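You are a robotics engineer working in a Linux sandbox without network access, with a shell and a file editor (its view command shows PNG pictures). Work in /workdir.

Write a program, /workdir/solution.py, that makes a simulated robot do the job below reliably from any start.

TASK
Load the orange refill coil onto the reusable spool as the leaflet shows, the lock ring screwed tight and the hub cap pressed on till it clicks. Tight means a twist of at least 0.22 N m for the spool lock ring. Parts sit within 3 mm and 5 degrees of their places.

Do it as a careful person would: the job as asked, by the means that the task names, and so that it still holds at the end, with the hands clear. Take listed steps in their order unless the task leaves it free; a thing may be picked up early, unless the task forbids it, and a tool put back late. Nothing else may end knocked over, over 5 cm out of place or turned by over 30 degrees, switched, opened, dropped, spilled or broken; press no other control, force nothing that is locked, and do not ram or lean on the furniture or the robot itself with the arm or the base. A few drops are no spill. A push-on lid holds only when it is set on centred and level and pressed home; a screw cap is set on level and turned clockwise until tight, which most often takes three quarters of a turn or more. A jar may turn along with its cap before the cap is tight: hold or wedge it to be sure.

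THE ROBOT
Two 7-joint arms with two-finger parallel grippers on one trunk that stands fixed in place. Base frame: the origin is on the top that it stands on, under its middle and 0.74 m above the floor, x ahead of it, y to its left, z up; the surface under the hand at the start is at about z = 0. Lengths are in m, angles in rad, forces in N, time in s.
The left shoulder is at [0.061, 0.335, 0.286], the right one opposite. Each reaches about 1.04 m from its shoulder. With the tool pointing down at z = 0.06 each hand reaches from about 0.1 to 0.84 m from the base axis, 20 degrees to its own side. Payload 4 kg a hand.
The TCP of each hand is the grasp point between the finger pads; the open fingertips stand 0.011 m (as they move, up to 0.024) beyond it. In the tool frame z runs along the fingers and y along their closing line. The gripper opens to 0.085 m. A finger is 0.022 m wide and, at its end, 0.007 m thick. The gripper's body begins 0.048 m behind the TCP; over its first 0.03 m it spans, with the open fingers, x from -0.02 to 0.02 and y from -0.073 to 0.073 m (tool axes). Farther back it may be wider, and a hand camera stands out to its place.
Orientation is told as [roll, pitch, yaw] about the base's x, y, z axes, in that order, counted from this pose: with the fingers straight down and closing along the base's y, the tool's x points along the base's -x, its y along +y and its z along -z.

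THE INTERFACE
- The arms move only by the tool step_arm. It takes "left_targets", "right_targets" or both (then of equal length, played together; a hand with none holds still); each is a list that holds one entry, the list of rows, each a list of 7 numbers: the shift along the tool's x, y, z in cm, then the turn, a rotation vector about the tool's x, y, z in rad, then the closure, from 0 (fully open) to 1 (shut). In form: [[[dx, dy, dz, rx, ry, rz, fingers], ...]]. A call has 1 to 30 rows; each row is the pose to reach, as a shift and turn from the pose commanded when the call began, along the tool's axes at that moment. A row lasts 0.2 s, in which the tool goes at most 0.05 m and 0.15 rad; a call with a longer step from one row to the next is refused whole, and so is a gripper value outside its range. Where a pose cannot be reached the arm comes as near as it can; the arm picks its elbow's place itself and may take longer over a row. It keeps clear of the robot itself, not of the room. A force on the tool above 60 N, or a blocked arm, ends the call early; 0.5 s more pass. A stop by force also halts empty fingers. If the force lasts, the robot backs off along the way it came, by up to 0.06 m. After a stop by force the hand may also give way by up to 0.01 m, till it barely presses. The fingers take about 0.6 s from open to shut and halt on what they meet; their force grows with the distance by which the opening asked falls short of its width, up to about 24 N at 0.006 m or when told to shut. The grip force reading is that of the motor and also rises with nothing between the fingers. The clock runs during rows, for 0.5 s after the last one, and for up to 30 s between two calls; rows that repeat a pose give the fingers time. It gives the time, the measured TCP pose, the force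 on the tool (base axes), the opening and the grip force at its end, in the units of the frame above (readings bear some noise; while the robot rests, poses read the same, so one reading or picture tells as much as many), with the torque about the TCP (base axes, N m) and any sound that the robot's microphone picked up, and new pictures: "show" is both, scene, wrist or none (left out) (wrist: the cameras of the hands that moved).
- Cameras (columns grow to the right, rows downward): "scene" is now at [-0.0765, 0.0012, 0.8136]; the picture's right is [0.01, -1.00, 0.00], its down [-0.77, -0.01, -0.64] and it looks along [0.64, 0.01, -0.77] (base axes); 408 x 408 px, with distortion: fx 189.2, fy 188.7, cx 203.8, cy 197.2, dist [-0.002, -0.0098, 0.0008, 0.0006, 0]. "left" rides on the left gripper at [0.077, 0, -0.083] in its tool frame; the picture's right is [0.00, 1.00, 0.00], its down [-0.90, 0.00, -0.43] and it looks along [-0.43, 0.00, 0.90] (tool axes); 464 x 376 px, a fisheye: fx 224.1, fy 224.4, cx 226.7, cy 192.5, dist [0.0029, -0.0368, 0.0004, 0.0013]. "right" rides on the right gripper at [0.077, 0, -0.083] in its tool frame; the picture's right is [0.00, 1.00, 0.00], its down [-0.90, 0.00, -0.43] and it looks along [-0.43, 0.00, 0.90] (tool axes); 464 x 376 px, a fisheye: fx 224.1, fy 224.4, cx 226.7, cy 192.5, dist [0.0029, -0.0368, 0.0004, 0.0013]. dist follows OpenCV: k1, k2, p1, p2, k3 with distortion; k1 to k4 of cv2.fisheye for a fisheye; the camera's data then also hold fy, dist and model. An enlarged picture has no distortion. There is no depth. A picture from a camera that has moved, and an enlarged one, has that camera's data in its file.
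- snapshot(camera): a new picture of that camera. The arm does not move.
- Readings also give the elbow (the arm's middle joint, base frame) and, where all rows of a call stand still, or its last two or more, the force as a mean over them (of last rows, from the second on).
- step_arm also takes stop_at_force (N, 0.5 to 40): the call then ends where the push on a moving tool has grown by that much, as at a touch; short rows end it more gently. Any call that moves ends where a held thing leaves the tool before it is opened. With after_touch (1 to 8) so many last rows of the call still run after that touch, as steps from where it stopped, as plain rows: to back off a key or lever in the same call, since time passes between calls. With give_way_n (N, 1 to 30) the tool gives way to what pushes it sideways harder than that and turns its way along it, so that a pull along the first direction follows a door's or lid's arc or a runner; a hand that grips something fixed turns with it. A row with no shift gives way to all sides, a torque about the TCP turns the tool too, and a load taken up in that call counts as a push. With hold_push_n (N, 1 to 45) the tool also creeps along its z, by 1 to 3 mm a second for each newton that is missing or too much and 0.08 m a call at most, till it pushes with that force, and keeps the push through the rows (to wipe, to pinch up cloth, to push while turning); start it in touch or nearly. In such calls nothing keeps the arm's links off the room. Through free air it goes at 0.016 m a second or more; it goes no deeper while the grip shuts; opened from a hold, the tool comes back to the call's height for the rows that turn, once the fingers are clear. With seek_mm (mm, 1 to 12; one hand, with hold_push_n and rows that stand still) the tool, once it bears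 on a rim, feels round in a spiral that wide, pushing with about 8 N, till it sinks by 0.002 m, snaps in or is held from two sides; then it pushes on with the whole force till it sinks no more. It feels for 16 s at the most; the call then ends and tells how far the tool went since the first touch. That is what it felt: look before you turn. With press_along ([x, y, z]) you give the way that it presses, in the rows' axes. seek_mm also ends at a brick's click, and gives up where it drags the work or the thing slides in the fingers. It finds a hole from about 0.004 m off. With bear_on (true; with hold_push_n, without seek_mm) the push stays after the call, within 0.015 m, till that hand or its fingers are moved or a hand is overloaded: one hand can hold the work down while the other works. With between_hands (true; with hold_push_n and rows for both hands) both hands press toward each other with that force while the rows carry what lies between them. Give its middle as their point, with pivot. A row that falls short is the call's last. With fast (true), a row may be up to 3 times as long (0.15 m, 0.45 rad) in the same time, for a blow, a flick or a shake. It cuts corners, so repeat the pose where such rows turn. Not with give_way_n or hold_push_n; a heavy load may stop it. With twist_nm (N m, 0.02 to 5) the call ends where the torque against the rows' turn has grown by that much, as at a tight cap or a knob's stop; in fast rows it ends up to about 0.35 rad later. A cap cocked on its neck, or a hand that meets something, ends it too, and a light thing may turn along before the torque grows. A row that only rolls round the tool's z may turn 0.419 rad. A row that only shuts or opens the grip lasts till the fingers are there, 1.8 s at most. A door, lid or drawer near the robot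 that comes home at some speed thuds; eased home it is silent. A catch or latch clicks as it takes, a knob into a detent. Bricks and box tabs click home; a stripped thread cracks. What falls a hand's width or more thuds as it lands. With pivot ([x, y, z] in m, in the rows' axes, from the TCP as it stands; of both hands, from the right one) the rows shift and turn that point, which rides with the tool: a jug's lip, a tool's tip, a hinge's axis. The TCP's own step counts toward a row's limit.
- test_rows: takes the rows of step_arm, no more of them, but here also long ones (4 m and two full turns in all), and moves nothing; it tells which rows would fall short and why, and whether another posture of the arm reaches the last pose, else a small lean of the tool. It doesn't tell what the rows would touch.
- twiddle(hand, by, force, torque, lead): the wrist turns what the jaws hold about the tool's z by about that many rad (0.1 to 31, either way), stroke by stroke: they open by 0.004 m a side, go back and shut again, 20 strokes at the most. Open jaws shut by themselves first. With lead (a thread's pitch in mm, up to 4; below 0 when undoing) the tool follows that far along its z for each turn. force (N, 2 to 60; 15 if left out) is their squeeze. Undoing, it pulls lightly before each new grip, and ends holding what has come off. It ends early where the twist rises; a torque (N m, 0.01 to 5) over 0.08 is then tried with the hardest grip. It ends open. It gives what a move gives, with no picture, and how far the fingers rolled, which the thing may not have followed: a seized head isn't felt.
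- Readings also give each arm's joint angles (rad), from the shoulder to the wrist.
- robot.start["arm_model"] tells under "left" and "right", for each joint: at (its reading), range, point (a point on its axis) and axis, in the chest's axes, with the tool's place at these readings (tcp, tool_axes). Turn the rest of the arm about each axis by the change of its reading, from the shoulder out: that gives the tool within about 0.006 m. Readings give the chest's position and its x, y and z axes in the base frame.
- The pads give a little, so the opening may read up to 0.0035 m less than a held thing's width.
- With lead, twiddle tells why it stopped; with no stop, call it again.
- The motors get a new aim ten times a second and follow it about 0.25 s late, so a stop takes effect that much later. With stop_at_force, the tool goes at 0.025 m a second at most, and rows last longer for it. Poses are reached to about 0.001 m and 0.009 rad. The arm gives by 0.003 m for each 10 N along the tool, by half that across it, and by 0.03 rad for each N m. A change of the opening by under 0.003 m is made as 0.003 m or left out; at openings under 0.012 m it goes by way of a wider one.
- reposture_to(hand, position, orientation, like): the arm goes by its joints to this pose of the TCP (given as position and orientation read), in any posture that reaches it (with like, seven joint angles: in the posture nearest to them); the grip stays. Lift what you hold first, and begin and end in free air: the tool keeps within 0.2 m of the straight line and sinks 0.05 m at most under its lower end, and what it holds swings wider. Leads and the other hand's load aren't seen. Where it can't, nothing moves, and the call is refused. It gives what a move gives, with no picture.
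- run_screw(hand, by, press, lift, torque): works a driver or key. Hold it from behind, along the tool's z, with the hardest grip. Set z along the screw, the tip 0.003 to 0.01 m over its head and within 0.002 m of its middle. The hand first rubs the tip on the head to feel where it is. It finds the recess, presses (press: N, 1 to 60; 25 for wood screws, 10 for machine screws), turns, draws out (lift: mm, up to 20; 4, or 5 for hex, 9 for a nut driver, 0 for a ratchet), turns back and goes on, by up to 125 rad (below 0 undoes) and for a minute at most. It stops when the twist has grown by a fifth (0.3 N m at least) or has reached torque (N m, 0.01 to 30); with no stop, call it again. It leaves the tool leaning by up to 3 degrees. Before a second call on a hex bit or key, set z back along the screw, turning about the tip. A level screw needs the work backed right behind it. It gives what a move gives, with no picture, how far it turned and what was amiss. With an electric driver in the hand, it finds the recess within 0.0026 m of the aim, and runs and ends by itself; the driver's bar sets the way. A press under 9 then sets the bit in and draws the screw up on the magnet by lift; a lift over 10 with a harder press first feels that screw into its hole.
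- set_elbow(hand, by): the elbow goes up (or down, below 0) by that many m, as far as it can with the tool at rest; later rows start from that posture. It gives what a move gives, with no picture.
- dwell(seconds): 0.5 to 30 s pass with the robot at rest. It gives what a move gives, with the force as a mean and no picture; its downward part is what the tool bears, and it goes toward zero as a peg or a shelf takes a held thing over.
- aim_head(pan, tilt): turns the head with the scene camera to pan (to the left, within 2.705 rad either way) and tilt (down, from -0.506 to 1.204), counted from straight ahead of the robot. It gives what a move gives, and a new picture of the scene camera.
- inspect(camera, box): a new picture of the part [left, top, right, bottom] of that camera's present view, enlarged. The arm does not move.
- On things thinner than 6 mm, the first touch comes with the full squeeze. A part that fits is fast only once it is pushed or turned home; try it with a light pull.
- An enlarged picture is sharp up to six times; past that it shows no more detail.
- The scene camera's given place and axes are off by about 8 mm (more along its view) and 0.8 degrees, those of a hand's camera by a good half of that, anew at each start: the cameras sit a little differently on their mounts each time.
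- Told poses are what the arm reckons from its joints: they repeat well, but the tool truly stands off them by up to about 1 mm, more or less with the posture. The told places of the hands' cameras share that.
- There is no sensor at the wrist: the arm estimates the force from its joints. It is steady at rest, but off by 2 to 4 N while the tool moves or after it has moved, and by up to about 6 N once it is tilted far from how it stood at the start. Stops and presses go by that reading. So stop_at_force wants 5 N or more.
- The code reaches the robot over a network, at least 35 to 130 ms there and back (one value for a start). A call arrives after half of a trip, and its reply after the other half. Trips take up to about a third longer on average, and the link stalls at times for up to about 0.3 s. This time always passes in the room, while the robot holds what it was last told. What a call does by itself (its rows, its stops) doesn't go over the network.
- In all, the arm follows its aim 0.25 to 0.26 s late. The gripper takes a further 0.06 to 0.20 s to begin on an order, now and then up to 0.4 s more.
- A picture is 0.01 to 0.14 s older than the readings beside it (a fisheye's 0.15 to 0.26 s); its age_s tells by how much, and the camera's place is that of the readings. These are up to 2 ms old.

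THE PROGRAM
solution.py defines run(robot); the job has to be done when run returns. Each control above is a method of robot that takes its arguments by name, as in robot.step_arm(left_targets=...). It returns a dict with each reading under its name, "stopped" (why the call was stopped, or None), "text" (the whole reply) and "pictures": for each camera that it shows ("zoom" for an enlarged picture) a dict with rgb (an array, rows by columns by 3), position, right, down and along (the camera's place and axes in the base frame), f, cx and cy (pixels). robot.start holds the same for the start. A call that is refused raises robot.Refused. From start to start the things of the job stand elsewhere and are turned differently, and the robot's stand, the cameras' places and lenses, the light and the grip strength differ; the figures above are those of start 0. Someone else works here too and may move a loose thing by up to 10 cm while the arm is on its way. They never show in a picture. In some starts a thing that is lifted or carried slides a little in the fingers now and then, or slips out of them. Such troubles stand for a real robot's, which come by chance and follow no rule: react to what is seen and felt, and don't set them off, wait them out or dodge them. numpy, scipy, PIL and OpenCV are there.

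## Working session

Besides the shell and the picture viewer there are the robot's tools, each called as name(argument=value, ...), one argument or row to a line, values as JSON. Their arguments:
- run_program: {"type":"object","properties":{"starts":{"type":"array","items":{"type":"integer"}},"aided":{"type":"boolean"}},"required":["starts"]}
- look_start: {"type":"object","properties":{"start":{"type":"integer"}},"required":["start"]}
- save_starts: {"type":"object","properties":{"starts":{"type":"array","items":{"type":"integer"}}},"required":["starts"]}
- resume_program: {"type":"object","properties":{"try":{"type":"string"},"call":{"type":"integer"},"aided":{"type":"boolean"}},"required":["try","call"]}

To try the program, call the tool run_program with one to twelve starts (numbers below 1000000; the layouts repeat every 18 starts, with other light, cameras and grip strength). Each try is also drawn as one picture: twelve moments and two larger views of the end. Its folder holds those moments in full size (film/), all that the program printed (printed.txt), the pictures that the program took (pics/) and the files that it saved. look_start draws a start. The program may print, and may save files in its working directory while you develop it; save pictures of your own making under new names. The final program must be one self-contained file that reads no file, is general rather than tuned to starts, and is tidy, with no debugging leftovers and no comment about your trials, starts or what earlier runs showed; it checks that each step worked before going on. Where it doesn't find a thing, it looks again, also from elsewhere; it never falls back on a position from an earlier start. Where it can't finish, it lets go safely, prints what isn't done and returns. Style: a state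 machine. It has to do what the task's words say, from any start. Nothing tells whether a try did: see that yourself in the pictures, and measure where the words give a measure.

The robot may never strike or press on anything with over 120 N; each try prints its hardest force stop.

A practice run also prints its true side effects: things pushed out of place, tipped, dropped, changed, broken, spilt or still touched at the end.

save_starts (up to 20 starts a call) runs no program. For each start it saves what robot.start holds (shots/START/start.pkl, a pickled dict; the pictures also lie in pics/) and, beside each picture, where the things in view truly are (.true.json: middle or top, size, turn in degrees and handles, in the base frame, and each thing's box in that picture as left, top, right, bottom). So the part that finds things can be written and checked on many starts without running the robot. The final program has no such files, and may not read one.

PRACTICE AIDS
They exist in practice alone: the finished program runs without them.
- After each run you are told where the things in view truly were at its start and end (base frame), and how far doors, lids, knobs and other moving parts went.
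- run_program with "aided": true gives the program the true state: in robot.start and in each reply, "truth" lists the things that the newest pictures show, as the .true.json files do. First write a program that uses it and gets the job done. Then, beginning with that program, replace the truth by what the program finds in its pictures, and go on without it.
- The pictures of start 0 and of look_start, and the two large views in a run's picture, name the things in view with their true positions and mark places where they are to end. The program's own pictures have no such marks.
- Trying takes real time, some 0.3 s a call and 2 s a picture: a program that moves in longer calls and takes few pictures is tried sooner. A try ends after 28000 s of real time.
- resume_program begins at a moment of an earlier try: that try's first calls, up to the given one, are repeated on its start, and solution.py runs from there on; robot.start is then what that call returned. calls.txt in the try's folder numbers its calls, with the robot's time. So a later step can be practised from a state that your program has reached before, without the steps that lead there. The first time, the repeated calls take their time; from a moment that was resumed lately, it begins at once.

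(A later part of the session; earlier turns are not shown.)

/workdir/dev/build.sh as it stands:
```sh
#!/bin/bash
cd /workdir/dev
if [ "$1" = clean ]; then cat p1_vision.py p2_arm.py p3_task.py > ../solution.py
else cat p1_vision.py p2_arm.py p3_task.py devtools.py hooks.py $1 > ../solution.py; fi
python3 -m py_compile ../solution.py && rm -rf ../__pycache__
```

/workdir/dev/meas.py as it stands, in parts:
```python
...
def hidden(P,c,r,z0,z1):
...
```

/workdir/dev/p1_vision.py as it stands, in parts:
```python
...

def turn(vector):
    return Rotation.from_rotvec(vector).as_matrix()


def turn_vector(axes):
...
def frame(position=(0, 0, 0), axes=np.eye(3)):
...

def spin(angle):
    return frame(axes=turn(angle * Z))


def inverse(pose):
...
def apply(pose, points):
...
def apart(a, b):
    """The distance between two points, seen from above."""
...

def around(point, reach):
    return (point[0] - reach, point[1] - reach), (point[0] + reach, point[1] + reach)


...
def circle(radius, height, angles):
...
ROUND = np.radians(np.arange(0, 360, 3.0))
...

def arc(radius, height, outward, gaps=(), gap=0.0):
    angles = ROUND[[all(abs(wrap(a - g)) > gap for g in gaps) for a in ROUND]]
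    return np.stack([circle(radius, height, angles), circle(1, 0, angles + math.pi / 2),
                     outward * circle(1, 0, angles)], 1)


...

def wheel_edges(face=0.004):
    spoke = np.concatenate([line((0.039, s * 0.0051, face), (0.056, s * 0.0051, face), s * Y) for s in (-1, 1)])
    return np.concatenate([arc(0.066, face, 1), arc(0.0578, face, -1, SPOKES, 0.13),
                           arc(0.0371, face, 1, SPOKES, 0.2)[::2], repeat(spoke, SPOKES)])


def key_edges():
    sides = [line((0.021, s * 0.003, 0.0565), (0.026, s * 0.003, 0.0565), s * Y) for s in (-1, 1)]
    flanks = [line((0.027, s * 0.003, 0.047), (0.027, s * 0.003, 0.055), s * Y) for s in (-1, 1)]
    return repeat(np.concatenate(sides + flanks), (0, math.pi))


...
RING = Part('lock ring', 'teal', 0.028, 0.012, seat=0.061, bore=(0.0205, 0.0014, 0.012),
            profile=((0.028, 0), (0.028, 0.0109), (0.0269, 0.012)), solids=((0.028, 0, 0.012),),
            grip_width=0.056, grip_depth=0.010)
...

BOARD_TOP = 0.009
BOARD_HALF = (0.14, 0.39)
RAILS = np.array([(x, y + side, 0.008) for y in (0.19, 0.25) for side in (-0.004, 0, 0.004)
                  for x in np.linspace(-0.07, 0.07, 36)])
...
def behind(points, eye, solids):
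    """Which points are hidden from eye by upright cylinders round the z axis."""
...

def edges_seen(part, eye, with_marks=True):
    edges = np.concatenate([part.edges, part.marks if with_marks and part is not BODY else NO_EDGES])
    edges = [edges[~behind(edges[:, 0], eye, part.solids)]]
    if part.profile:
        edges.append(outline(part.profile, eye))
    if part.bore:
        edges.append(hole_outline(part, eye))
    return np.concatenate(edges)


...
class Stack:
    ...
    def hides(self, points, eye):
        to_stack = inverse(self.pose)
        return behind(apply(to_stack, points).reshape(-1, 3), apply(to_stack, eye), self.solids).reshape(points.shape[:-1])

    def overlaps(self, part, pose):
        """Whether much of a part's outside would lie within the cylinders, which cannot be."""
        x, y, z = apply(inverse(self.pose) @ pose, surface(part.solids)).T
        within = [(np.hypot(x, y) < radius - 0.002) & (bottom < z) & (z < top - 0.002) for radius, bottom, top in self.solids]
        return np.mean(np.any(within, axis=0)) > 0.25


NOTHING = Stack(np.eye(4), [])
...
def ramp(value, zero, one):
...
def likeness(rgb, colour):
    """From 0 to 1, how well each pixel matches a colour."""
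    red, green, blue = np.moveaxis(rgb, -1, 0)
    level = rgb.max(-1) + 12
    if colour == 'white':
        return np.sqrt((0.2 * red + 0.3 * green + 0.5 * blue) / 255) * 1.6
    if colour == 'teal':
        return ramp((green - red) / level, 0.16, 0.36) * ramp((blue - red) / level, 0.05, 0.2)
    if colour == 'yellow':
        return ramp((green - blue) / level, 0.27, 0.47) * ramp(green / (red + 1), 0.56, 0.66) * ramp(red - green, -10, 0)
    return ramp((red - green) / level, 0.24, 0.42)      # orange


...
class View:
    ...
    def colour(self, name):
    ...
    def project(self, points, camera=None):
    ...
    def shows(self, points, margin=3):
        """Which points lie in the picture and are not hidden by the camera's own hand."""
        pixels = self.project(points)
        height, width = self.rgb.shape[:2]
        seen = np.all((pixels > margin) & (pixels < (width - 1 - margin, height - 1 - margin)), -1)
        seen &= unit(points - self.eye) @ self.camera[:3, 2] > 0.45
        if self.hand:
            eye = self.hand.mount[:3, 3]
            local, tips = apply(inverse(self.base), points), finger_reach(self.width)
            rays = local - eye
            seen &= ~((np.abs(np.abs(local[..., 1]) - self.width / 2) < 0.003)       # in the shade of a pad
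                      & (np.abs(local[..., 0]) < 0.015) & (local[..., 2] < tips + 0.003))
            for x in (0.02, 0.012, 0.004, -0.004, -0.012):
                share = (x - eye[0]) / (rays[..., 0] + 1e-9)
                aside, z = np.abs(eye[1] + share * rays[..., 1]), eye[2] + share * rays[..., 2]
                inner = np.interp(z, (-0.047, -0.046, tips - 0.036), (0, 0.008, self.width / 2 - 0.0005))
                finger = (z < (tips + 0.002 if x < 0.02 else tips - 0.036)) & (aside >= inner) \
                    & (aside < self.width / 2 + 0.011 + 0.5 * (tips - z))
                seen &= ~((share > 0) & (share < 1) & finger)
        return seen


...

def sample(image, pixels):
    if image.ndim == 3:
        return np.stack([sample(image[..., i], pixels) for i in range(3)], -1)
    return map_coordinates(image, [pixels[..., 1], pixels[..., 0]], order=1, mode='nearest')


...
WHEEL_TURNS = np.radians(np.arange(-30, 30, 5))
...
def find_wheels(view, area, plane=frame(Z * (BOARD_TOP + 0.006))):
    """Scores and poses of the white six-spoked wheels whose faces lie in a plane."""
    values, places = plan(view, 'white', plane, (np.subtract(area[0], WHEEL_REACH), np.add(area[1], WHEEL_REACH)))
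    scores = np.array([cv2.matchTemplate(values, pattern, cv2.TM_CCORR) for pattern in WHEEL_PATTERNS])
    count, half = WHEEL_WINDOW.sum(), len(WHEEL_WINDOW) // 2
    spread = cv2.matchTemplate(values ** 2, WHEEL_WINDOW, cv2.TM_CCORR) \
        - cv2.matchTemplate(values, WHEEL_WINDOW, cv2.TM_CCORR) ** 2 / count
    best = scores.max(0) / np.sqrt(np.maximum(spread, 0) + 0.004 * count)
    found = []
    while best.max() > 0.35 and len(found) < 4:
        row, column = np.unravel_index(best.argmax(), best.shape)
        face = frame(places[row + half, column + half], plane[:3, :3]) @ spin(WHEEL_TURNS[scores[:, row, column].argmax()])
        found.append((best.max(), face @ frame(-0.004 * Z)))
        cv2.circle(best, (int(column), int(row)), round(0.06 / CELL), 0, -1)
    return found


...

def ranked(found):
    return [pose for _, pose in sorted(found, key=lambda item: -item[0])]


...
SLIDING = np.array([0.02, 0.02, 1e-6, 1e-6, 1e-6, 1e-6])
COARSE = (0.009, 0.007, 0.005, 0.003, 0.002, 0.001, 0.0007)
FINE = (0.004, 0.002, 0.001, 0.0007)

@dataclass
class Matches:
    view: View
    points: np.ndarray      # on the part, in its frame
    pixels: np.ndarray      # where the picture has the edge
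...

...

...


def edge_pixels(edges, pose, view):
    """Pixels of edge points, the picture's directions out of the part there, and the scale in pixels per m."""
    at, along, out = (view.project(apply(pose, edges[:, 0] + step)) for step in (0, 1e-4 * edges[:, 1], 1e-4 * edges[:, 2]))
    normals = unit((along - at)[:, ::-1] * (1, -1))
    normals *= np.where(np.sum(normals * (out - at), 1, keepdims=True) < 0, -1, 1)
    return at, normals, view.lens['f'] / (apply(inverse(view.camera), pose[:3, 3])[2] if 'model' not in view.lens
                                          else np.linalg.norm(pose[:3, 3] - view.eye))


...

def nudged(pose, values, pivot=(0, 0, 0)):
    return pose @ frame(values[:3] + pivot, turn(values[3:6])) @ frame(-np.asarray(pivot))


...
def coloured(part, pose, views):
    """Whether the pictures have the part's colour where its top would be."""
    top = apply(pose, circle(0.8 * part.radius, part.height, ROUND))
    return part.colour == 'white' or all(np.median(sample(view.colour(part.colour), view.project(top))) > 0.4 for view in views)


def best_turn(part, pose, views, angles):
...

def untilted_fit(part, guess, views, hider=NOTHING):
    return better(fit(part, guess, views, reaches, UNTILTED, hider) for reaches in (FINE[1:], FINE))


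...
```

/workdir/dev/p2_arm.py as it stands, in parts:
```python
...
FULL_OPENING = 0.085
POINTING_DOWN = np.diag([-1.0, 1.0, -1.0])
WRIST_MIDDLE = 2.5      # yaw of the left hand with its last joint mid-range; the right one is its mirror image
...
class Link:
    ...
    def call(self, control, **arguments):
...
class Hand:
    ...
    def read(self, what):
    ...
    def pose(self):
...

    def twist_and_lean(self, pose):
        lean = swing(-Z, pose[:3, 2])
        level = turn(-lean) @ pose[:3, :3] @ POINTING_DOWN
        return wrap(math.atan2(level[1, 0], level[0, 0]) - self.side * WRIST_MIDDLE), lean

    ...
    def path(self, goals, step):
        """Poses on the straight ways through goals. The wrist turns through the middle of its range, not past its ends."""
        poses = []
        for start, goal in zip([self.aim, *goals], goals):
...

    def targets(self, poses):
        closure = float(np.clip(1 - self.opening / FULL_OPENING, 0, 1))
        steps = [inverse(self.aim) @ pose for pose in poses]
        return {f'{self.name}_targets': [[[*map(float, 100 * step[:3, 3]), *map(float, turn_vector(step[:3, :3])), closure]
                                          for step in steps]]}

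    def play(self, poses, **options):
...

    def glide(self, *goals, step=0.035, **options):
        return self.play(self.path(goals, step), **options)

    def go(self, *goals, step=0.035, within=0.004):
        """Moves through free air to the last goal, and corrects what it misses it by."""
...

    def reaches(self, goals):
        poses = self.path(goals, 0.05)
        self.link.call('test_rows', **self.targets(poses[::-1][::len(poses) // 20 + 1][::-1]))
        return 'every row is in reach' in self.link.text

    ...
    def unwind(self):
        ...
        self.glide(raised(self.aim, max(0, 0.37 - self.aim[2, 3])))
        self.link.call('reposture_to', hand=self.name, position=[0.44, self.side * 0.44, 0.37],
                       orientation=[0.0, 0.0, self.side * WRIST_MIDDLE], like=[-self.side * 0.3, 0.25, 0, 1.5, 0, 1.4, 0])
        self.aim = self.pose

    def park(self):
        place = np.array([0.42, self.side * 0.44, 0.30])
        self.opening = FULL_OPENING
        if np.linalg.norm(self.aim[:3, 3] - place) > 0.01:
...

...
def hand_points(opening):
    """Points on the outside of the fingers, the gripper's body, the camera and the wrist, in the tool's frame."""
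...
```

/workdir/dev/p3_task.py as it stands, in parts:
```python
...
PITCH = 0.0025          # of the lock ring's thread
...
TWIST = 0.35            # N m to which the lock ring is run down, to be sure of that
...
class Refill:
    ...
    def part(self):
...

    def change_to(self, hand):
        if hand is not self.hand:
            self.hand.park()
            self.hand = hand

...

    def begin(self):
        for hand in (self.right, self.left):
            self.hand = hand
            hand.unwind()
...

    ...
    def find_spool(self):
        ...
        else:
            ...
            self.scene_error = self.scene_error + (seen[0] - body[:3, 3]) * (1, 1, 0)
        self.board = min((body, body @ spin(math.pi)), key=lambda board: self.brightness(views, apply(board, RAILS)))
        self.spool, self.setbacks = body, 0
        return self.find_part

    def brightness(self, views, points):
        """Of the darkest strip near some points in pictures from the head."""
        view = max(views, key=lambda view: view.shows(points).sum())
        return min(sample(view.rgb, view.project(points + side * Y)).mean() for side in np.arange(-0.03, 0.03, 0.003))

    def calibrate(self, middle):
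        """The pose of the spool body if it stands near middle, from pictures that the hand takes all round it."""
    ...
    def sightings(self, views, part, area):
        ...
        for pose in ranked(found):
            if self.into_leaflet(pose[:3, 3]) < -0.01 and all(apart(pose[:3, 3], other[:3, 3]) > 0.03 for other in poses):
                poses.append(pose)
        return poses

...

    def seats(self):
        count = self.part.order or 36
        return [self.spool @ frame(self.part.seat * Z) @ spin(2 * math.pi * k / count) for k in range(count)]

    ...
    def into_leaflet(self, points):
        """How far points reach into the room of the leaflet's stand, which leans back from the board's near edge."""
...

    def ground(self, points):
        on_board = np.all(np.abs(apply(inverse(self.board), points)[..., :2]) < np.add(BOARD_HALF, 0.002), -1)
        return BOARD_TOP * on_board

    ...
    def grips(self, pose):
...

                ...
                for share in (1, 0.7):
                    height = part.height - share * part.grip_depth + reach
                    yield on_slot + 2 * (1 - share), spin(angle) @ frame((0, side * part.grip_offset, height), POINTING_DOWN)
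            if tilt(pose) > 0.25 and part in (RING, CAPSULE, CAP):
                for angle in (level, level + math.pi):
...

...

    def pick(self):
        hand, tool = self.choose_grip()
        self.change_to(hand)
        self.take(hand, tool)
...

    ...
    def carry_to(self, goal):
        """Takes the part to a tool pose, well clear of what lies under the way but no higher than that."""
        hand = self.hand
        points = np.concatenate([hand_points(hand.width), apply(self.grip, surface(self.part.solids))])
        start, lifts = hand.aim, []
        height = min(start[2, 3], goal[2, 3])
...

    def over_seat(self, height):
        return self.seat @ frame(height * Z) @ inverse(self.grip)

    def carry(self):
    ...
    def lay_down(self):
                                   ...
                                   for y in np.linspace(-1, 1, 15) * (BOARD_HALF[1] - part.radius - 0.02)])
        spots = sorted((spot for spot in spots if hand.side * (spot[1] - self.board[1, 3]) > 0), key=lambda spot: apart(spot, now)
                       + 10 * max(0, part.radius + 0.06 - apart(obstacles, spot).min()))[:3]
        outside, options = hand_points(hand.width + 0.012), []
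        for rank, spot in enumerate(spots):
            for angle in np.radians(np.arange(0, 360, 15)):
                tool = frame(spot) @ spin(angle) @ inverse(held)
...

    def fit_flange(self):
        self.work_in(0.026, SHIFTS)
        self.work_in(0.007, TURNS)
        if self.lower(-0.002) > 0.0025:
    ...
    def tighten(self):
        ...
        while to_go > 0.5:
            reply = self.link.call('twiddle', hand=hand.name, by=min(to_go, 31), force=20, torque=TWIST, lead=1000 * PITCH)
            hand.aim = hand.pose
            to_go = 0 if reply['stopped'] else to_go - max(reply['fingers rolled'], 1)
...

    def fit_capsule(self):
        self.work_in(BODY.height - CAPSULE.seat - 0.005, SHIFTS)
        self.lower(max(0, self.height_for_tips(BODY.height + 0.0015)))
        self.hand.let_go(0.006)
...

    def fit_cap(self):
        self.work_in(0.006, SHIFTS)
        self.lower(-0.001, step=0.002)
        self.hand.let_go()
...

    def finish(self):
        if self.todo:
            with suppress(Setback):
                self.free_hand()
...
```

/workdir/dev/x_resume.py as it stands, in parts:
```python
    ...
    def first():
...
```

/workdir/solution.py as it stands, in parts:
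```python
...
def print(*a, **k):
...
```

```bash
cd /workdir/dev; cp p1_vision.py bak_p1.py; cp p2_arm.py bak_p2.py; cp p3_task.py bak_p3.py
python3 - <<'E'
def sub(path, pairs):
    s = open(path).read()
    for a, b in pairs:
        assert s.count(a) == 1, (path, a, s.count(a))
        s = s.replace(a, b)
    open(path, 'w').write(s)

sub('p1_vision.py', [
("""        return behind(apply(to_stack, points).reshape(-1, 3), apply(to_stack, eye), self.solids).reshape(points.shape[:-1])
""", """        hidden = behind(apply(to_stack, points).reshape(-1, 3), apply(to_stack, eye), self.solids)
        return hidden.reshape(points.shape[:-1])
"""),
("""        within = [(np.hypot(x, y) < radius - 0.002) & (bottom < z) & (z < top - 0.002) for radius, bottom, top in self.solids]
""", """        within = [(np.hypot(x, y) < radius - 0.002) & (bottom < z) & (z < top - 0.002)
                  for radius, bottom, top in self.solids]
"""),
("""        return ramp((green - blue) / level, 0.27, 0.47) * ramp(green / (red + 1), 0.56, 0.66) * ramp(red - green, -10, 0)
""", """        warm = ramp(green / (red + 1), 0.56, 0.66) * ramp(red - green, -10, 0)
        return ramp((green - blue) / level, 0.27, 0.47) * warm
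"""),
("""        face = frame(places[row + half, column + half], plane[:3, :3]) @ spin(WHEEL_TURNS[scores[:, row, column].argmax()])
""", """        angle = WHEEL_TURNS[scores[:, row, column].argmax()]
        face = frame(places[row + half, column + half], plane[:3, :3]) @ spin(angle)
"""),
("""    at, along, out = (view.project(apply(pose, edges[:, 0] + step)) for step in (0, 1e-4 * edges[:, 1], 1e-4 * edges[:, 2]))
""", """    at, along, out = (view.project(apply(pose, edges[:, 0] + 1e-4 * way)) for way in (0, edges[:, 1], edges[:, 2]))
"""),
("""    return at, normals, view.lens['f'] / (apply(inverse(view.camera), pose[:3, 3])[2] if 'model' not in view.lens
                                          else np.linalg.norm(pose[:3, 3] - view.eye))
""", """    origin = apply(inverse(view.camera), pose[:3, 3])
    return at, normals, view.lens['f'] / (np.linalg.norm(origin) if 'model' in view.lens else origin[2])
"""),
("""    top = apply(pose, circle(0.8 * part.radius, part.height, ROUND))
    return part.colour == 'white' or all(np.median(sample(view.colour(part.colour), view.project(top))) > 0.4 for view in views)
""", """    top = apply(pose, circle(0.8 * part.radius, part.height, ROUND))
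    shares = [np.median(sample(view.colour(part.colour), view.project(top))) for view in views]
    return part.colour == 'white' or min(shares) > 0.4
"""),
("""                finger = (z < (tips + 0.002 if x < 0.02 else tips - 0.036)) & (aside >= inner) \\
                    & (aside < self.width / 2 + 0.011 + 0.5 * (tips - z))
""", """                outer = self.width / 2 + 0.011 + 0.5 * (tips - z)
                finger = (z < (tips + 0.002 if x < 0.02 else tips - 0.036)) & (aside >= inner) & (aside < outer)
"""),
("""            for x in (0.02, 0.012, 0.004, -0.004, -0.012):
""", """            for x in (0.02, 0.012, 0.004, -0.004, -0.012):                           # slices through the fingers
"""),
("""def turn(vector):
    return""", """def turn(vector):
    \"\"\"The matrix of a rotation vector.\"\"\"
    return"""),
("""def spin(angle):
    return""", """def spin(angle):
    \"\"\"A pose that is turned about z.\"\"\"
    return"""),
("""def around(point, reach):
    return""", """def around(point, reach):
    \"\"\"The corners of a square area round a point.\"\"\"
    return"""),
("""def arc(radius, height, outward, gaps=(), gap=0.0):
""", """def arc(radius, height, outward, gaps=(), gap=0.0):
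    \"\"\"A round edge, an outer (1) or inner (-1) one, that is left out within gap of the given angles.\"\"\"
"""),
("""def wheel_edges(face=0.004):
""", """def wheel_edges(face=0.004):
    \"\"\"The rim, spokes and middle disc of a flange whose upper face is at a height.\"\"\"
"""),
("""def key_edges():
""", """def key_edges():
    \"\"\"The two keys on the spool's neck, which go into the top flange's slots.\"\"\"
"""),
("""BOARD_TOP = 0.009
BOARD_HALF""", """# The board that the parts stand on, with the two rails for the top flange; its frame is the spool body's.
BOARD_TOP = 0.009
BOARD_HALF"""),
("""def edges_seen(part, eye, with_marks=True):
""", """def edges_seen(part, eye, with_marks=True):
    \"\"\"The edges that a part shows to an eye, which is given in the part's frame.\"\"\"
"""),
("""def sample(image, pixels):
""", """def sample(image, pixels):
    \"\"\"A picture's values between its pixels.\"\"\"
"""),
("""def ranked(found):
""", """def ranked(found):
    \"\"\"The poses of some (score, pose), the best first.\"\"\"
"""),
("""COARSE = (0.009, 0.007, 0.005, 0.003, 0.002, 0.001, 0.0007)
""", """COARSE = (0.009, 0.007, 0.005, 0.003, 0.002, 0.001, 0.0007)      # how far edges are sought, round by round
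"""),
("""class Matches:
    view""", """class Matches:
    \"\"\"Points on a part's edges and where one picture has them.\"\"\"
    view"""),
("""def nudged(pose, values, pivot=(0, 0, 0)):
""", """def nudged(pose, values, pivot=(0, 0, 0)):
    \"\"\"A pose after a shift and a turn about a pivot, all in its own frame.\"\"\"
"""),
("""def untilted_fit(part, guess, views, hider=NOTHING):
""", """def untilted_fit(part, guess, views, hider=NOTHING):
    \"\"\"A fit close to the guess that keeps its lean.\"\"\"
"""),
])

sub('p2_arm.py', [
('''        """Poses on the straight ways through goals. The wrist turns through the middle of its range, not past its ends."""
''', '''        """Poses on the straight ways through goals. The wrist turns through the middle of its range."""
'''),
("""        closure = float(np.clip(1 - self.opening / FULL_OPENING, 0, 1))
        steps = [inverse(self.aim) @ pose for pose in poses]
        return {f'{self.name}_targets': [[[*map(float, 100 * step[:3, 3]), *map(float, turn_vector(step[:3, :3])), closure]
                                          for step in steps]]}
""", """        \"\"\"The argument of step_arm that takes this hand through poses.\"\"\"
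        closure = np.clip(1 - self.opening / FULL_OPENING, 0, 1)
        steps = [inverse(self.aim) @ pose for pose in poses]
        rows = [np.r_[100 * step[:3, 3], turn_vector(step[:3, :3]), closure].tolist() for step in steps]
        return {f'{self.name}_targets': [rows]}
"""),
("""        self.link.call('reposture_to', hand=self.name, position=[0.44, self.side * 0.44, 0.37],
                       orientation=[0.0, 0.0, self.side * WRIST_MIDDLE], like=[-self.side * 0.3, 0.25, 0, 1.5, 0, 1.4, 0])
""", """        self.link.call('reposture_to', hand=self.name, position=[0.44, self.side * 0.44, 0.37],
                       orientation=[0.0, 0.0, self.side * WRIST_MIDDLE],
                       like=[-self.side * 0.3, 0.25, 0, 1.5, 0, 1.4, 0])
"""),
("""    def twist_and_lean(self, pose):
""", """    def twist_and_lean(self, pose):
        \"\"\"A tool pose's twist, and the turn that leans the fingers from straight down to its way.\"\"\"
"""),
("""    def glide(self, *goals, step=0.035, **options):
""", """    def glide(self, *goals, step=0.035, **options):
        \"\"\"Moves straight through goals. Tells whether it got to the last one without a stop.\"\"\"
"""),
("""    def reaches(self, goals):
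""", """    def reaches(self, goals):
        \"\"\"Whether the arm could go through goals; nothing moves.\"\"\"
"""),
("""    def park(self):
""", """    def park(self):
        \"\"\"Takes the open hand to its own side, out of the head's view of the table.\"\"\"
"""),
])

sub('p3_task.py', [
("""            if self.into_leaflet(pose[:3, 3]) < -0.01 and all(apart(pose[:3, 3], other[:3, 3]) > 0.03 for other in poses):
                poses.append(pose)
""", """            new = all(apart(pose[:3, 3], other[:3, 3]) > 0.03 for other in poses)
            if new and self.into_leaflet(pose[:3, 3]) < -0.01:
                poses.append(pose)
"""),
("""                    height = part.height - share * part.grip_depth + reach
                    yield on_slot + 2 * (1 - share), spin(angle) @ frame((0, side * part.grip_offset, height), POINTING_DOWN)
""", """                    point = (0, side * part.grip_offset, part.height - share * part.grip_depth + reach)
                    yield on_slot + 2 * (1 - share), spin(angle) @ frame(point, POINTING_DOWN)
"""),
("""        spots = sorted((spot for spot in spots if hand.side * (spot[1] - self.board[1, 3]) > 0), key=lambda spot: apart(spot, now)
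                       + 10 * max(0, part.radius + 0.06 - apart(obstacles, spot).min()))[:3]
        outside, options = hand_points(hand.width + 0.012), []
        for rank, spot in enumerate(spots):
""", """        spots = [spot for spot in spots if hand.side * (spot[1] - self.board[1, 3]) > 0]
        spots.sort(key=lambda spot: apart(spot, now) + 10 * max(0, part.radius + 0.06 - apart(obstacles, spot).min()))
        outside, options = hand_points(hand.width + 0.012), []
        for rank, spot in enumerate(spots[:3]):
"""),
("""            reply = self.link.call('twiddle', hand=hand.name, by=min(to_go, 31), force=20, torque=TWIST, lead=1000 * PITCH)
""", """            reply = self.link.call('twiddle', hand=hand.name, by=float(min(to_go, 31)), force=20, torque=TWIST,
                                   lead=1000 * PITCH)
"""),
("""        hand = self.hand
        gap = max(0, (inverse(self.spool) @ self.place)[2, 3] - RING.seat)
""", """        hand, self.tight = self.hand, False
        gap = max(0, (inverse(self.spool) @ self.place)[2, 3] - RING.seat)
"""),
("""    def begin(self):
""", """    def begin(self):
        \"\"\"Brings both arms to postures from which they can work all over the table.\"\"\"
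"""),
("""    def change_to(self, hand):
""", """    def change_to(self, hand):
        \"\"\"Makes a hand the working one; the other goes out of its way.\"\"\"
"""),
("""    def seats(self):
""", """    def seats(self):
        \"\"\"The poses in which the part may sit on the spool.\"\"\"
"""),
("""    def ground(self, points):
""", """    def ground(self, points):
        \"\"\"The height of the board or the table under points.\"\"\"
"""),
("""    def pick(self):
""", """    def pick(self):
        \"\"\"Takes the part and lifts it; what follows depends on how it sits in the hand.\"\"\"
"""),
("""    def over_seat(self, height):
""", """    def over_seat(self, height):
        \"\"\"The tool's pose that holds the part at a height over its seat.\"\"\"
"""),
("""    def fit_flange(self):
""", """    def fit_flange(self):
        \"\"\"Lowers the flange over the hub, then with its slots onto the keys.\"\"\"
"""),
("""    def fit_capsule(self):
""", """    def fit_capsule(self):
        \"\"\"Lowers the capsule into the hub as far as the fingers can go.\"\"\"
"""),
("""    def fit_cap(self):
""", """    def fit_cap(self):
        \"\"\"Sets the cap on the hub, centred and level.\"\"\"
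"""),
("""    def finish(self):
""", """    def finish(self):
        \"\"\"Takes the hands clear and tells how far the job has come.\"\"\"
"""),
])
E
grep -n '.\{121,\}' p1_vision.py p2_arm.py p3_task.py | cut -c1-60
./build.sh clean
python3 - <<'E'
# unused names
import ast,re,collections
src=open('/workdir/solution.py').read()
t=ast.parse(src)
names=set()
for n in ast.walk(t):
    if isinstance(n,(ast.FunctionDef,ast.ClassDef)): names.add(n.name)
    if isinstance(n,ast.Name) and isinstance(n.ctx,ast.Store): names.add(n.id)
    if isinstance(n,ast.Attribute) and isinstance(n.ctx,ast.Store): names.add(n.attr)
    if isinstance(n,ast.arg): names.add(n.arg)
    if isinstance(n,ast.alias): names.add(n.asname or n.name)
used=collections.Counter()
for n in ast.walk(t):
    if isinstance(n,ast.Name) and isinstance(n.ctx,ast.Load): used[n.id]+=1
    if isinstance(n,ast.Attribute) and isinstance(n.ctx,ast.Load): used[n.attr]+=1
print([n for n in names if not used[n]])
for f in ast.walk(t):
    if isinstance(f,ast.FunctionDef):
        st={n.id for n in ast.walk(f) if isinstance(n,ast.Name) and isinstance(n.ctx,ast.Store)}|{a.arg for a in f.args.args}
        ld={n.id for n in ast.walk(f) if isinstance(n,ast.Name) and isinstance(n.ctx,ast.Load)}
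        if st-ld-{'_'}: print(f.name, st-ld)
E
```

```text
['_', '__init__']
brightness {'self'}
best_reachable {'self'}
```

```bash
cd /workdir/dev; python3 - <<'E'
def sub(path, pairs):
    s = open(path).read()
    for a, b in pairs:
        assert s.count(a) == 1, (path, a, s.count(a))
        s = s.replace(a, b)
    open(path, 'w').write(s)
sub('p3_task.py', [
('''    def brightness(self, views, points):
        """Of the darkest strip near some points in pictures from the head."""
        view = max(views, key=lambda view: view.shows(points).sum())
        return min(sample(view.rgb, view.project(points + side * Y)).mean() for side in np.arange(-0.03, 0.03, 0.003))

''',''),
("""        self.board = min((body, body @ spin(math.pi)), key=lambda board: self.brightness(views, apply(board, RAILS)))
""","""        self.board = min((body, body @ spin(math.pi)), key=lambda board: rail_brightness(views, board))
"""),
])
sub('p1_vision.py', [
('''def ranked(found):
''','''def rail_brightness(views, board):
    """How bright the pictures are where a board would have its rails, which are dark."""
    points = apply(board, RAILS)
    view = max(views, key=lambda view: view.shows(points).sum())
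    return min(sample(view.rgb, view.project(points + side * Y)).mean() for side in np.arange(-0.03, 0.03, 0.003))


def ranked(found):
'''),
])
E
./build.sh x_drop.py
```

```text
(no output)
```

run_program(
  starts=[212,213,214,215,216,217,218,219,220,221,222,223],
  aided=true,
)

```text
start 212: the program ran to its end; ended at 370 s after 399 calls; force stops 0; side effects: none; picture: runs/020_start212/film.png
truly, at the start (base frame, m): filament refill coil middle [0.533, -0.175, 0.03], turned 110.0 degrees; spool top flange middle [0.629, 0.277, 0.018], turned 72.0 degrees; desiccant capsule middle [0.54, -0.413, 0.015], turned -5.0 degrees; spool lock ring middle [0.64, 0.42, 0.012], turned 12.0 degrees; spool hub cap middle [0.463, -0.368, 0.016], turned 173.0 degrees; reusable spool body middle [0.51, 0.03, 0.048], turned 90.0 degrees; spool refill board middle [0.51, 0.03, 0.009], turned 90.0 degrees; spool refill leaflet middle [0.201, -0.009, 0.133], turned 92.0 degrees
truly, at the end (base frame, m): filament refill coil middle [0.51, 0.03, 0.034], turned 89.0 degrees; spool top flange middle [0.553, 0.121, 0.042], turned 84.0 degrees; desiccant capsule middle [0.54, -0.413, 0.015], turned -5.0 degrees; spool lock ring middle [0.64, 0.42, 0.012], turned 12.0 degrees; spool hub cap middle [0.463, -0.368, 0.016], turned 173.0 degrees
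[44] refill coil: it slipped out of the fingers
[68] DROP refill coil at 0.088 lands ('0.101 from spool', [0.509, -0.07, 0.033], 'tilt', 3)
[68] refill coil: let go
[89] refill coil: it slipped out of the fingers
[107] refill coil: it is no longer where it was seen
[156] DROP top flange at 0.090 lands ('0.101 from spool', [0.553, 0.121, 0.042], 'tilt', 24)
[156] top flange: let go
[203] top flange: the arm finds no way to take it
[249] top flange: the arm finds no way to take it
[296] top flange: the arm finds no way to take it
[343] top flange: the arm finds no way to take it
[390] top flange: the arm finds no way to take it
[399] not done: top flange, lock ring, desiccant capsule, hub cap
[399] SUMMARY top flange time 370.4

start 213: the program ran to its end; ended at 302 s after 334 calls; force stops 0; side effects: none; picture: runs/020_start213/film.png
truly, at the start (base frame, m): filament refill coil middle [0.632, -0.247, 0.03], turned -8.0 degrees; spool top flange middle [0.605, 0.155, 0.021], turned -160.0 degrees; desiccant capsule middle [0.584, -0.357, 0.035], turned 125.0 degrees; spool lock ring middle [0.583, 0.354, 0.015], turned 166.0 degrees; spool hub cap middle [0.506, -0.313, 0.018], turned -143.0 degrees; reusable spool body middle [0.51, -0.02, 0.048], turned 90.0 degrees; spool refill board middle [0.51, -0.02, 0.009], turned 90.0 degrees; spool refill leaflet middle [0.2, -0.06, 0.133], turned 88.0 degrees
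truly, at the end (base frame, m): filament refill coil middle [0.51, -0.018, 0.034], turned -31.0 degrees; spool top flange middle [0.556, 0.069, 0.043], turned -126.0 degrees; desiccant capsule middle [0.584, -0.357, 0.035], turned 125.0 degrees; spool lock ring middle [0.583, 0.354, 0.015], turned 166.0 degrees; spool hub cap middle [0.506, -0.313, 0.018], turned -143.0 degrees
[46] DROP refill coil at 0.075 lands ('0.101 from spool', [0.553, -0.112, 0.032], 'tilt', 2)
[46] refill coil: let go
[100] DROP top flange at 0.085 lands ('0.099 from spool', [0.556, 0.069, 0.043], 'tilt', 25)
[100] top flange: let go
[145] top flange: the arm finds no way to take it
[190] top flange: the arm finds no way to take it
[235] top flange: the arm finds no way to take it
[280] top flange: the arm finds no way to take it
[325] top flange: the arm finds no way to take it
[334] not done: top flange, lock ring, desiccant capsule, hub cap
[334] SUMMARY top flange time 301.9

start 214: the program ran to its end; ended at 509 s after 336 calls; force stops 0; side effects: none; picture: runs/020_start214/film.png
truly, at the start (base frame, m): filament refill coil middle [0.574, -0.142, 0.03], turned -168.0 degrees; spool top flange middle [0.644, 0.242, 0.017], turned 160.0 degrees; desiccant capsule middle [0.571, -0.258, 0.035], turned -67.0 degrees; spool lock ring middle [0.553, 0.38, 0.015], turned -91.0 degrees; spool hub cap middle [0.511, -0.34, 0.018], turned -173.0 degrees; spool refill leaflet middle [0.245, 0.03, 0.133], turned 90.0 degrees; reusable spool body middle [0.51, 0.03, 0.048], turned 90.0 degrees; spool refill board middle [0.51, 0.03, 0.009], turned 90.0 degrees
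truly, at the end (base frame, m): filament refill coil middle [0.51, 0.033, 0.034], turned -149.0 degrees; spool top flange middle [0.511, 0.033, 0.063], turned 87.0 degrees; desiccant capsule middle [0.51, 0.034, 0.068], turned -43.0 degrees; spool lock ring middle [0.51, 0.033, 0.076], turned -152.0 degrees; spool hub cap middle [0.51, 0.033, 0.092], turned -176.0 degrees
[46] DROP refill coil at 0.064 lands ('0.084 from spool', [0.526, -0.053, 0.033], 'tilt', 3)
[46] refill coil: let go
[96] DROP top flange at 0.134 lands ('0.155 from spool', [0.593, 0.165, 0.02], 'tilt', 4)
[96] top flange: let go
[152] DROP lock ring at 0.091 lands ('0.103 from spool', [0.521, 0.136, 0.015], 'tilt', 0)
[152] lock ring: let go
[217] heard : thud
[219] DROP desiccant capsule at 0.018 lands ('0.108 from spool', [0.525, -0.074, 0.024], 'tilt', 90)
[219] desiccant capsule: let go
[292] heard : thud
[294] DROP hub cap at 0.017 lands []
[294] hub cap: let go
[330] heard : snap
[336] the spool is loaded
[336] SUMMARY [] time 509.1

start 215: the program ran to its end; ended at 585 s after 361 calls; force stops 0; side effects: none; picture: runs/020_start215/film.png
truly, at the start (base frame, m): filament refill coil middle [0.539, -0.134, 0.03], turned 37.0 degrees; spool top flange middle [0.646, 0.209, 0.017], turned -160.0 degrees; desiccant capsule middle [0.487, -0.249, 0.035], turned -168.0 degrees; spool lock ring middle [0.608, 0.394, 0.015], turned 25.0 degrees; spool hub cap middle [0.534, -0.374, 0.014], turned 77.0 degrees; reusable spool body middle [0.51, 0.03, 0.048], turned 90.0 degrees; spool refill leaflet middle [0.245, 0.03, 0.133], turned 90.0 degrees; spool refill board middle [0.51, 0.03, 0.009], turned 90.0 degrees
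truly, at the end (base frame, m): filament refill coil middle [0.51, 0.031, 0.034], turned -86.0 degrees; spool top flange middle [0.51, 0.03, 0.063], turned -91.0 degrees; desiccant capsule middle [0.51, 0.031, 0.068], turned 54.0 degrees; spool lock ring middle [0.51, 0.031, 0.076], turned 108.0 degrees; spool hub cap middle [0.51, 0.031, 0.092], turned 113.0 degrees
[46] DROP refill coil at 0.035 lands ('0.027 from spool', [0.492, 0.01, 0.078], 'tilt', 53)
[46] refill coil: let go
[96] DROP top flange at 0.057 lands ('0.076 from spool', [0.556, 0.092, 0.052], 'tilt', 34)
[96] top flange: let go
[161] DROP lock ring at 0.056 lands ('0.137 from spool', [0.543, 0.163, 0.015], 'tilt', 180)
[161] lock ring: let go
[241] DROP desiccant capsule at 0.006 lands ('0.027 from spool', [0.507, 0.004, 0.111], 'tilt', 13)
[241] desiccant capsule: let go
[318] DROP hub cap at 0.090 lands []
[318] hub cap: let go
[355] heard : snap
[361] the spool is loaded
[361] SUMMARY [] time 585.1

start 216: the program ran to its end; ended at 581 s after 368 calls; force stops 1, the hardest at 60 N; side effects: none; picture: runs/020_start216/film.png
truly, at the start (base frame, m): filament refill coil middle [0.537, -0.13, 0.03], turned -84.0 degrees; spool top flange middle [0.588, 0.199, 0.022], turned -180.0 degrees; desiccant capsule middle [0.551, -0.346, 0.035], turned -87.0 degrees; spool lock ring middle [0.566, 0.312, 0.015], turned 74.0 degrees; spool hub cap middle [0.495, -0.314, 0.018], turned -2.0 degrees; reusable spool body middle [0.51, 0.03, 0.048], turned 90.0 degrees; spool refill board middle [0.51, 0.03, 0.009], turned 90.0 degrees; spool refill leaflet middle [0.198, 0.054, 0.133], turned 87.0 degrees
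truly, at the end (base frame, m): filament refill coil middle [0.51, 0.028, 0.034], turned -31.0 degrees; spool top flange middle [0.51, 0.028, 0.063], turned -92.0 degrees; desiccant capsule middle [0.51, 0.028, 0.068], turned 154.0 degrees; spool lock ring middle [0.51, 0.028, 0.076], turned -11.0 degrees; spool hub cap middle [0.51, 0.028, 0.092], turned -146.0 degrees
[41] refill coil: it is no longer where it was seen
[65] DROP refill coil at 0.122 lands ('0.150 from spool', [0.447, -0.106, 0.03], 'tilt', 0)
[65] refill coil: let go
[115] DROP top flange at 0.032 lands ('0.067 from spool', [0.542, 0.086, 0.056], 'tilt', 39)
[115] top flange: let go
[177] DROP lock ring at 0.089 lands ('0.100 from spool', [0.525, 0.127, 0.015], 'tilt', 0)
[177] lock ring: let go
[245] DROP desiccant capsule at 0.050 lands ('0.101 from spool', [0.519, -0.073, 0.024], 'tilt', 90)
[245] desiccant capsule: let go
[318] DROP hub cap at 0.007 lands ('0.165 from spool', [0.415, -0.107, 0.018], 'tilt', 180)
[318] hub cap: let go
[362] heard : snap
[368] the spool is loaded
[368] SUMMARY [] time 581.1

start 217: the program ran to its end; ended at 192 s after 291 calls; force stops 0; side effects: none; picture: runs/020_start217/film.png
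truly, at the start (base frame, m): filament refill coil middle [0.613, 0.039, 0.028], turned -9.0 degrees; spool top flange middle [0.493, 0.217, 0.024], turned 9.0 degrees; desiccant capsule middle [0.518, -0.39, 0.035], turned -168.0 degrees; spool lock ring middle [0.597, 0.371, 0.012], turned 35.0 degrees; spool hub cap middle [0.44, -0.282, 0.018], turned 92.0 degrees; reusable spool body middle [0.46, -0.02, 0.048], turned 90.0 degrees; spool refill board middle [0.46, -0.02, 0.009], turned 90.0 degrees; spool refill leaflet middle [0.195, -0.02, 0.133], turned 90.0 degrees
truly, at the end (base frame, m): filament refill coil middle [0.516, -0.01, 0.067], turned -36.0 degrees; spool top flange middle [0.493, 0.217, 0.024], turned 9.0 degrees; desiccant capsule middle [0.518, -0.39, 0.035], turned -168.0 degrees; spool lock ring middle [0.597, 0.371, 0.012], turned 35.0 degrees; spool hub cap middle [0.44, -0.282, 0.018], turned 92.0 degrees
[47] DROP refill coil at 0.025 lands ('0.056 from spool', [0.516, -0.01, 0.067], 'tilt', 55)
[47] refill coil: let go
[94] refill coil: the arm finds no way to take it
[141] refill coil: the arm finds no way to take it
[188] refill coil: the arm finds no way to take it
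[235] refill coil: the arm finds no way to take it
[282] refill coil: the arm finds no way to take it
[291] not done: refill coil, top flange, lock ring, desiccant capsule, hub cap
[291] SUMMARY refill coil time 191.9

start 218: the program ran to its end; ended at 545 s after 334 calls; force stops 0; side effects: none; picture: runs/020_start218/film.png
truly, at the start (base frame, m): filament refill coil middle [0.656, -0.282, 0.029], turned 121.0 degrees; spool top flange middle [0.577, 0.155, 0.024], turned -98.0 degrees; desiccant capsule middle [0.59, -0.456, 0.035], turned 45.0 degrees; spool lock ring middle [0.618, 0.315, 0.015], turned 142.0 degrees; spool hub cap middle [0.459, -0.456, 0.018], turned 63.0 degrees; reusable spool body middle [0.51, -0.07, 0.048], turned 90.0 degrees; spool refill leaflet middle [0.245, -0.07, 0.133], turned 90.0 degrees; spool refill board middle [0.51, -0.07, 0.009], turned 90.0 degrees
truly, at the end (base frame, m): filament refill coil middle [0.51, -0.069, 0.034], turned 94.0 degrees; spool top flange middle [0.51, -0.068, 0.063], turned -91.0 degrees; desiccant capsule middle [0.51, -0.068, 0.068], turned 97.0 degrees; spool lock ring middle [0.51, -0.068, 0.076], turned -10.0 degrees; spool hub cap middle [0.51, -0.068, 0.092], turned 96.0 degrees
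[48] DROP refill coil at 0.016 lands ('0.007 from spool', [0.514, -0.075, 0.066], 'tilt', 19)
[48] refill coil: let go
[99] DROP top flange at 0.108 lands ('0.126 from spool', [0.546, 0.053, 0.022], 'tilt', 2)
[99] top flange: let go
[154] DROP lock ring at 0.059 lands ('0.133 from spool', [0.565, 0.053, 0.015], 'tilt', 180)
[154] lock ring: let go
[236] DROP desiccant capsule at 0.056 lands ('0.084 from spool', [0.527, -0.15, 0.035], 'tilt', 0)
[236] desiccant capsule: let go
[288] DROP hub cap at 0.022 lands ('0.055 from spool', [0.502, -0.122, 0.069], 'tilt', 0)
[288] hub cap: let go
[328] heard : snap
[334] the spool is loaded
[334] SUMMARY [] time 545.1

start 219: the program ran to its end; ended at 538 s after 339 calls; force stops 0; side effects: none; picture: runs/020_start219/film.png
truly, at the start (base frame, m): filament refill coil middle [0.58, -0.233, 0.03], turned 100.0 degrees; spool top flange middle [0.644, 0.183, 0.017], turned -76.0 degrees; desiccant capsule middle [0.423, -0.444, 0.035], turned 2.0 degrees; spool lock ring middle [0.63, 0.056, 0.015], turned 49.0 degrees; spool hub cap middle [0.486, -0.421, 0.018], turned -55.0 degrees; reusable spool body middle [0.51, -0.07, 0.048], turned 90.0 degrees; spool refill leaflet middle [0.208, -0.005, 0.133], turned 90.0 degrees; spool refill board middle [0.51, -0.07, 0.009], turned 90.0 degrees
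truly, at the end (base frame, m): filament refill coil middle [0.51, -0.071, 0.034], turned 89.0 degrees; spool top flange middle [0.51, -0.071, 0.063], turned -91.0 degrees; desiccant capsule middle [0.51, -0.07, 0.068], turned 22.0 degrees; spool lock ring middle [0.51, -0.07, 0.076], turned 140.0 degrees; spool hub cap middle [0.51, -0.07, 0.092], turned -73.0 degrees
[46] DROP refill coil at 0.124 lands ('0.111 from spool', [0.548, -0.175, 0.032], 'tilt', 2)
[46] refill coil: let go
[95] DROP top flange at 0.048 lands ('0.062 from spool', [0.539, -0.015, 0.056], 'tilt', 39)
[95] top flange: let go
[155] DROP lock ring at 0.024 lands ('0.085 from spool', [0.569, -0.008, 0.036], 'tilt', 57)
[155] lock ring: let go
[231] DROP desiccant capsule at 0.076 lands ('0.110 from spool', [0.479, -0.174, 0.035], 'tilt', 0)
[231] desiccant capsule: let go
[284] DROP hub cap at 0.065 lands ('0.115 from spool', [0.5, -0.184, 0.018], 'tilt', 180)
[284] hub cap: let go
[333] heard : snap
[339] the spool is loaded
[339] SUMMARY [] time 538.3

start 220: the program ran to its end; ended at 365 s after 338 calls; force stops 0; side effects: none; picture: runs/020_start220/film.png
truly, at the start (base frame, m): filament refill coil middle [0.644, -0.227, 0.03], turned -56.0 degrees; spool top flange middle [0.66, 0.225, 0.015], turned 20.0 degrees; desiccant capsule middle [0.57, -0.335, 0.035], turned 90.0 degrees; spool lock ring middle [0.612, 0.358, 0.015], turned -77.0 degrees; spool hub cap middle [0.501, -0.283, 0.018], turned 164.0 degrees; reusable spool body middle [0.51, -0.02, 0.048], turned 90.0 degrees; spool refill leaflet middle [0.209, 0.022, 0.133], turned 91.0 degrees; spool refill board middle [0.51, -0.02, 0.009], turned 90.0 degrees
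truly, at the end (base frame, m): filament refill coil middle [0.644, -0.227, 0.03], turned -56.0 degrees; spool top flange middle [0.66, 0.225, 0.015], turned 20.0 degrees; desiccant capsule middle [0.57, -0.335, 0.035], turned 90.0 degrees; spool lock ring middle [0.612, 0.358, 0.015], turned -77.0 degrees; spool hub cap middle [0.501, -0.283, 0.018], turned 164.0 degrees
[27] refill coil: the spool body is not to be seen
[55] refill coil: the spool body is not to be seen
[83] refill coil: the spool body is not to be seen
[111] refill coil: the spool body is not to be seen
[139] refill coil: the spool body is not to be seen
[167] refill coil: the spool body is not to be seen
[195] refill coil: the spool body is not to be seen
[223] refill coil: the spool body is not to be seen
[251] refill coil: the spool body is not to be seen
[279] refill coil: the spool body is not to be seen
[307] refill coil: the spool body is not to be seen
[335] refill coil: the spool body is not to be seen
[338] not done: refill coil, top flange, lock ring, desiccant capsule, hub cap
[338] SUMMARY refill coil time 365.1

start 221: the program ran to its end; ended at 588 s after 358 calls; force stops 0; side effects: none; picture: runs/020_start221/film.png
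truly, at the start (base frame, m): filament refill coil middle [0.639, -0.179, 0.03], turned -170.0 degrees; spool top flange middle [0.565, 0.386, 0.016], turned -52.0 degrees; desiccant capsule middle [0.56, -0.34, 0.035], turned 109.0 degrees; spool lock ring middle [0.633, 0.269, 0.015], turned -55.0 degrees; spool hub cap middle [0.429, -0.372, 0.015], turned -73.0 degrees; spool refill leaflet middle [0.245, 0.03, 0.133], turned 90.0 degrees; reusable spool body middle [0.51, 0.03, 0.048], turned 90.0 degrees; spool refill board middle [0.51, 0.03, 0.009], turned 90.0 degrees
truly, at the end (base frame, m): filament refill coil middle [0.51, 0.032, 0.034], turned 87.0 degrees; spool top flange middle [0.51, 0.032, 0.063], turned -90.0 degrees; desiccant capsule middle [0.509, 0.032, 0.068], turned -73.0 degrees; spool lock ring middle [0.51, 0.032, 0.076], turned 150.0 degrees; spool hub cap middle [0.51, 0.032, 0.092], turned -13.0 degrees
[47] DROP refill coil at 0.024 lands ('0.020 from spool', [0.501, 0.013, 0.081], 'tilt', 42)
[47] refill coil: let go
[98] DROP top flange at 0.084 lands ('0.113 from spool', [0.53, 0.142, 0.04], 'tilt', 22)
[98] top flange: let go
[151] DROP lock ring at 0.071 lands ('0.125 from spool', [0.565, 0.143, 0.015], 'tilt', 180)
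[151] lock ring: let go
[231] DROP desiccant capsule at 0.003 lands ('0.126 from spool', [0.527, -0.093, 0.024], 'tilt', 90)
[231] desiccant capsule: let go
[303] DROP hub cap at 0.070 lands []
[303] hub cap: let go
[351] heard : snap
[358] the spool is loaded
[358] SUMMARY [] time 587.8

start 222: the program ran to its end; ended at 611 s after 406 calls; force stops 0; side effects: none; picture: runs/020_start222/film.png
truly, at the start (base frame, m): filament refill coil middle [0.549, -0.162, 0.03], turned 161.0 degrees; spool top flange middle [0.644, 0.182, 0.016], turned -88.0 degrees; desiccant capsule middle [0.534, -0.268, 0.035], turned 63.0 degrees; spool lock ring middle [0.487, 0.147, 0.015], turned -6.0 degrees; spool hub cap middle [0.477, -0.359, 0.018], turned 171.0 degrees; spool refill leaflet middle [0.245, 0.03, 0.133], turned 90.0 degrees; reusable spool body middle [0.51, 0.03, 0.048], turned 90.0 degrees; spool refill board middle [0.51, 0.03, 0.009], turned 90.0 degrees
truly, at the end (base frame, m): filament refill coil middle [0.51, 0.031, 0.034], turned -152.0 degrees; spool top flange middle [0.511, 0.031, 0.063], turned -91.0 degrees; desiccant capsule middle [0.51, 0.03, 0.068], turned -91.0 degrees; spool lock ring middle [0.51, 0.031, 0.076], turned 21.0 degrees; spool hub cap middle [0.51, 0.031, 0.092], turned -5.0 degrees
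[44] refill coil: it slipped out of the fingers
[68] DROP refill coil at 0.122 lands ('0.135 from spool', [0.532, -0.104, 0.03], 'tilt', 0)
[68] refill coil: let go
[117] DROP top flange at 0.111 lands ('0.128 from spool', [0.596, 0.126, 0.018], 'tilt', 2)
[117] top flange: let go
[169] DROP lock ring at 0.004 lands ('0.026 from spool', [0.504, 0.056, 0.081], 'tilt', 39)
[169] lock ring: let go
[238] DROP desiccant capsule at 0.031 lands ('0.104 from spool', [0.514, -0.073, 0.024], 'tilt', 90)
[238] desiccant capsule: let go
[259] desiccant capsule: the fingers met something on their way to it
[341] DROP hub cap at 0.068 lands ('0.113 from spool', [0.502, -0.082, 0.018], 'tilt', 180)
[341] hub cap: let go
[400] heard : snap
[406] the spool is loaded
[406] SUMMARY [] time 611.1

start 223: the program ran to its end; ended at 535 s after 343 calls; force stops 0; side effects: none; picture: runs/020_start223/film.png
truly, at the start (base frame, m): filament refill coil middle [0.641, -0.263, 0.03], turned 35.0 degrees; spool top flange middle [0.546, 0.304, 0.016], turned 50.0 degrees; desiccant capsule middle [0.52, -0.443, 0.035], turned -132.0 degrees; spool lock ring middle [0.639, 0.322, 0.012], turned 161.0 degrees; spool hub cap middle [0.414, -0.457, 0.018], turned 42.0 degrees; reusable spool body middle [0.51, -0.07, 0.048], turned 90.0 degrees; spool refill board middle [0.51, -0.07, 0.009], turned 90.0 degrees; spool refill leaflet middle [0.203, -0.027, 0.133], turned 88.0 degrees
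truly, at the end (base frame, m): filament refill coil middle [0.51, -0.068, 0.034], turned 88.0 degrees; spool top flange middle [0.511, -0.068, 0.063], turned 88.0 degrees; spool lock ring middle [0.51, -0.068, 0.076], turned -126.0 degrees; spool hub cap middle [0.51, -0.068, 0.092], turned 92.0 degrees
[46] DROP refill coil at 0.085 lands ('0.089 from spool', [0.556, -0.145, 0.033], 'tilt', 3)
[46] refill coil: let go
[97] DROP top flange at 0.114 lands ('0.121 from spool', [0.522, 0.053, 0.022], 'tilt', 2)
[97] top flange: let go
[151] DROP lock ring at 0.092 lands ('0.229 from spool', [0.585, 0.149, 0.022], 'tilt', 14)
[151] lock ring: let go
[225] DROP desiccant capsule at 0.044 lands ('0.100 from spool', [0.513, -0.168, 0.024], 'tilt', 90)
[225] desiccant capsule: let go
[301] DROP hub cap at 0.093 lands ('0.103 from spool', [0.487, -0.168, 0.018], 'tilt', 0)
[301] hub cap: let go
[337] heard : snap
[343] the spool is loaded
[343] SUMMARY [] time 535.1
```

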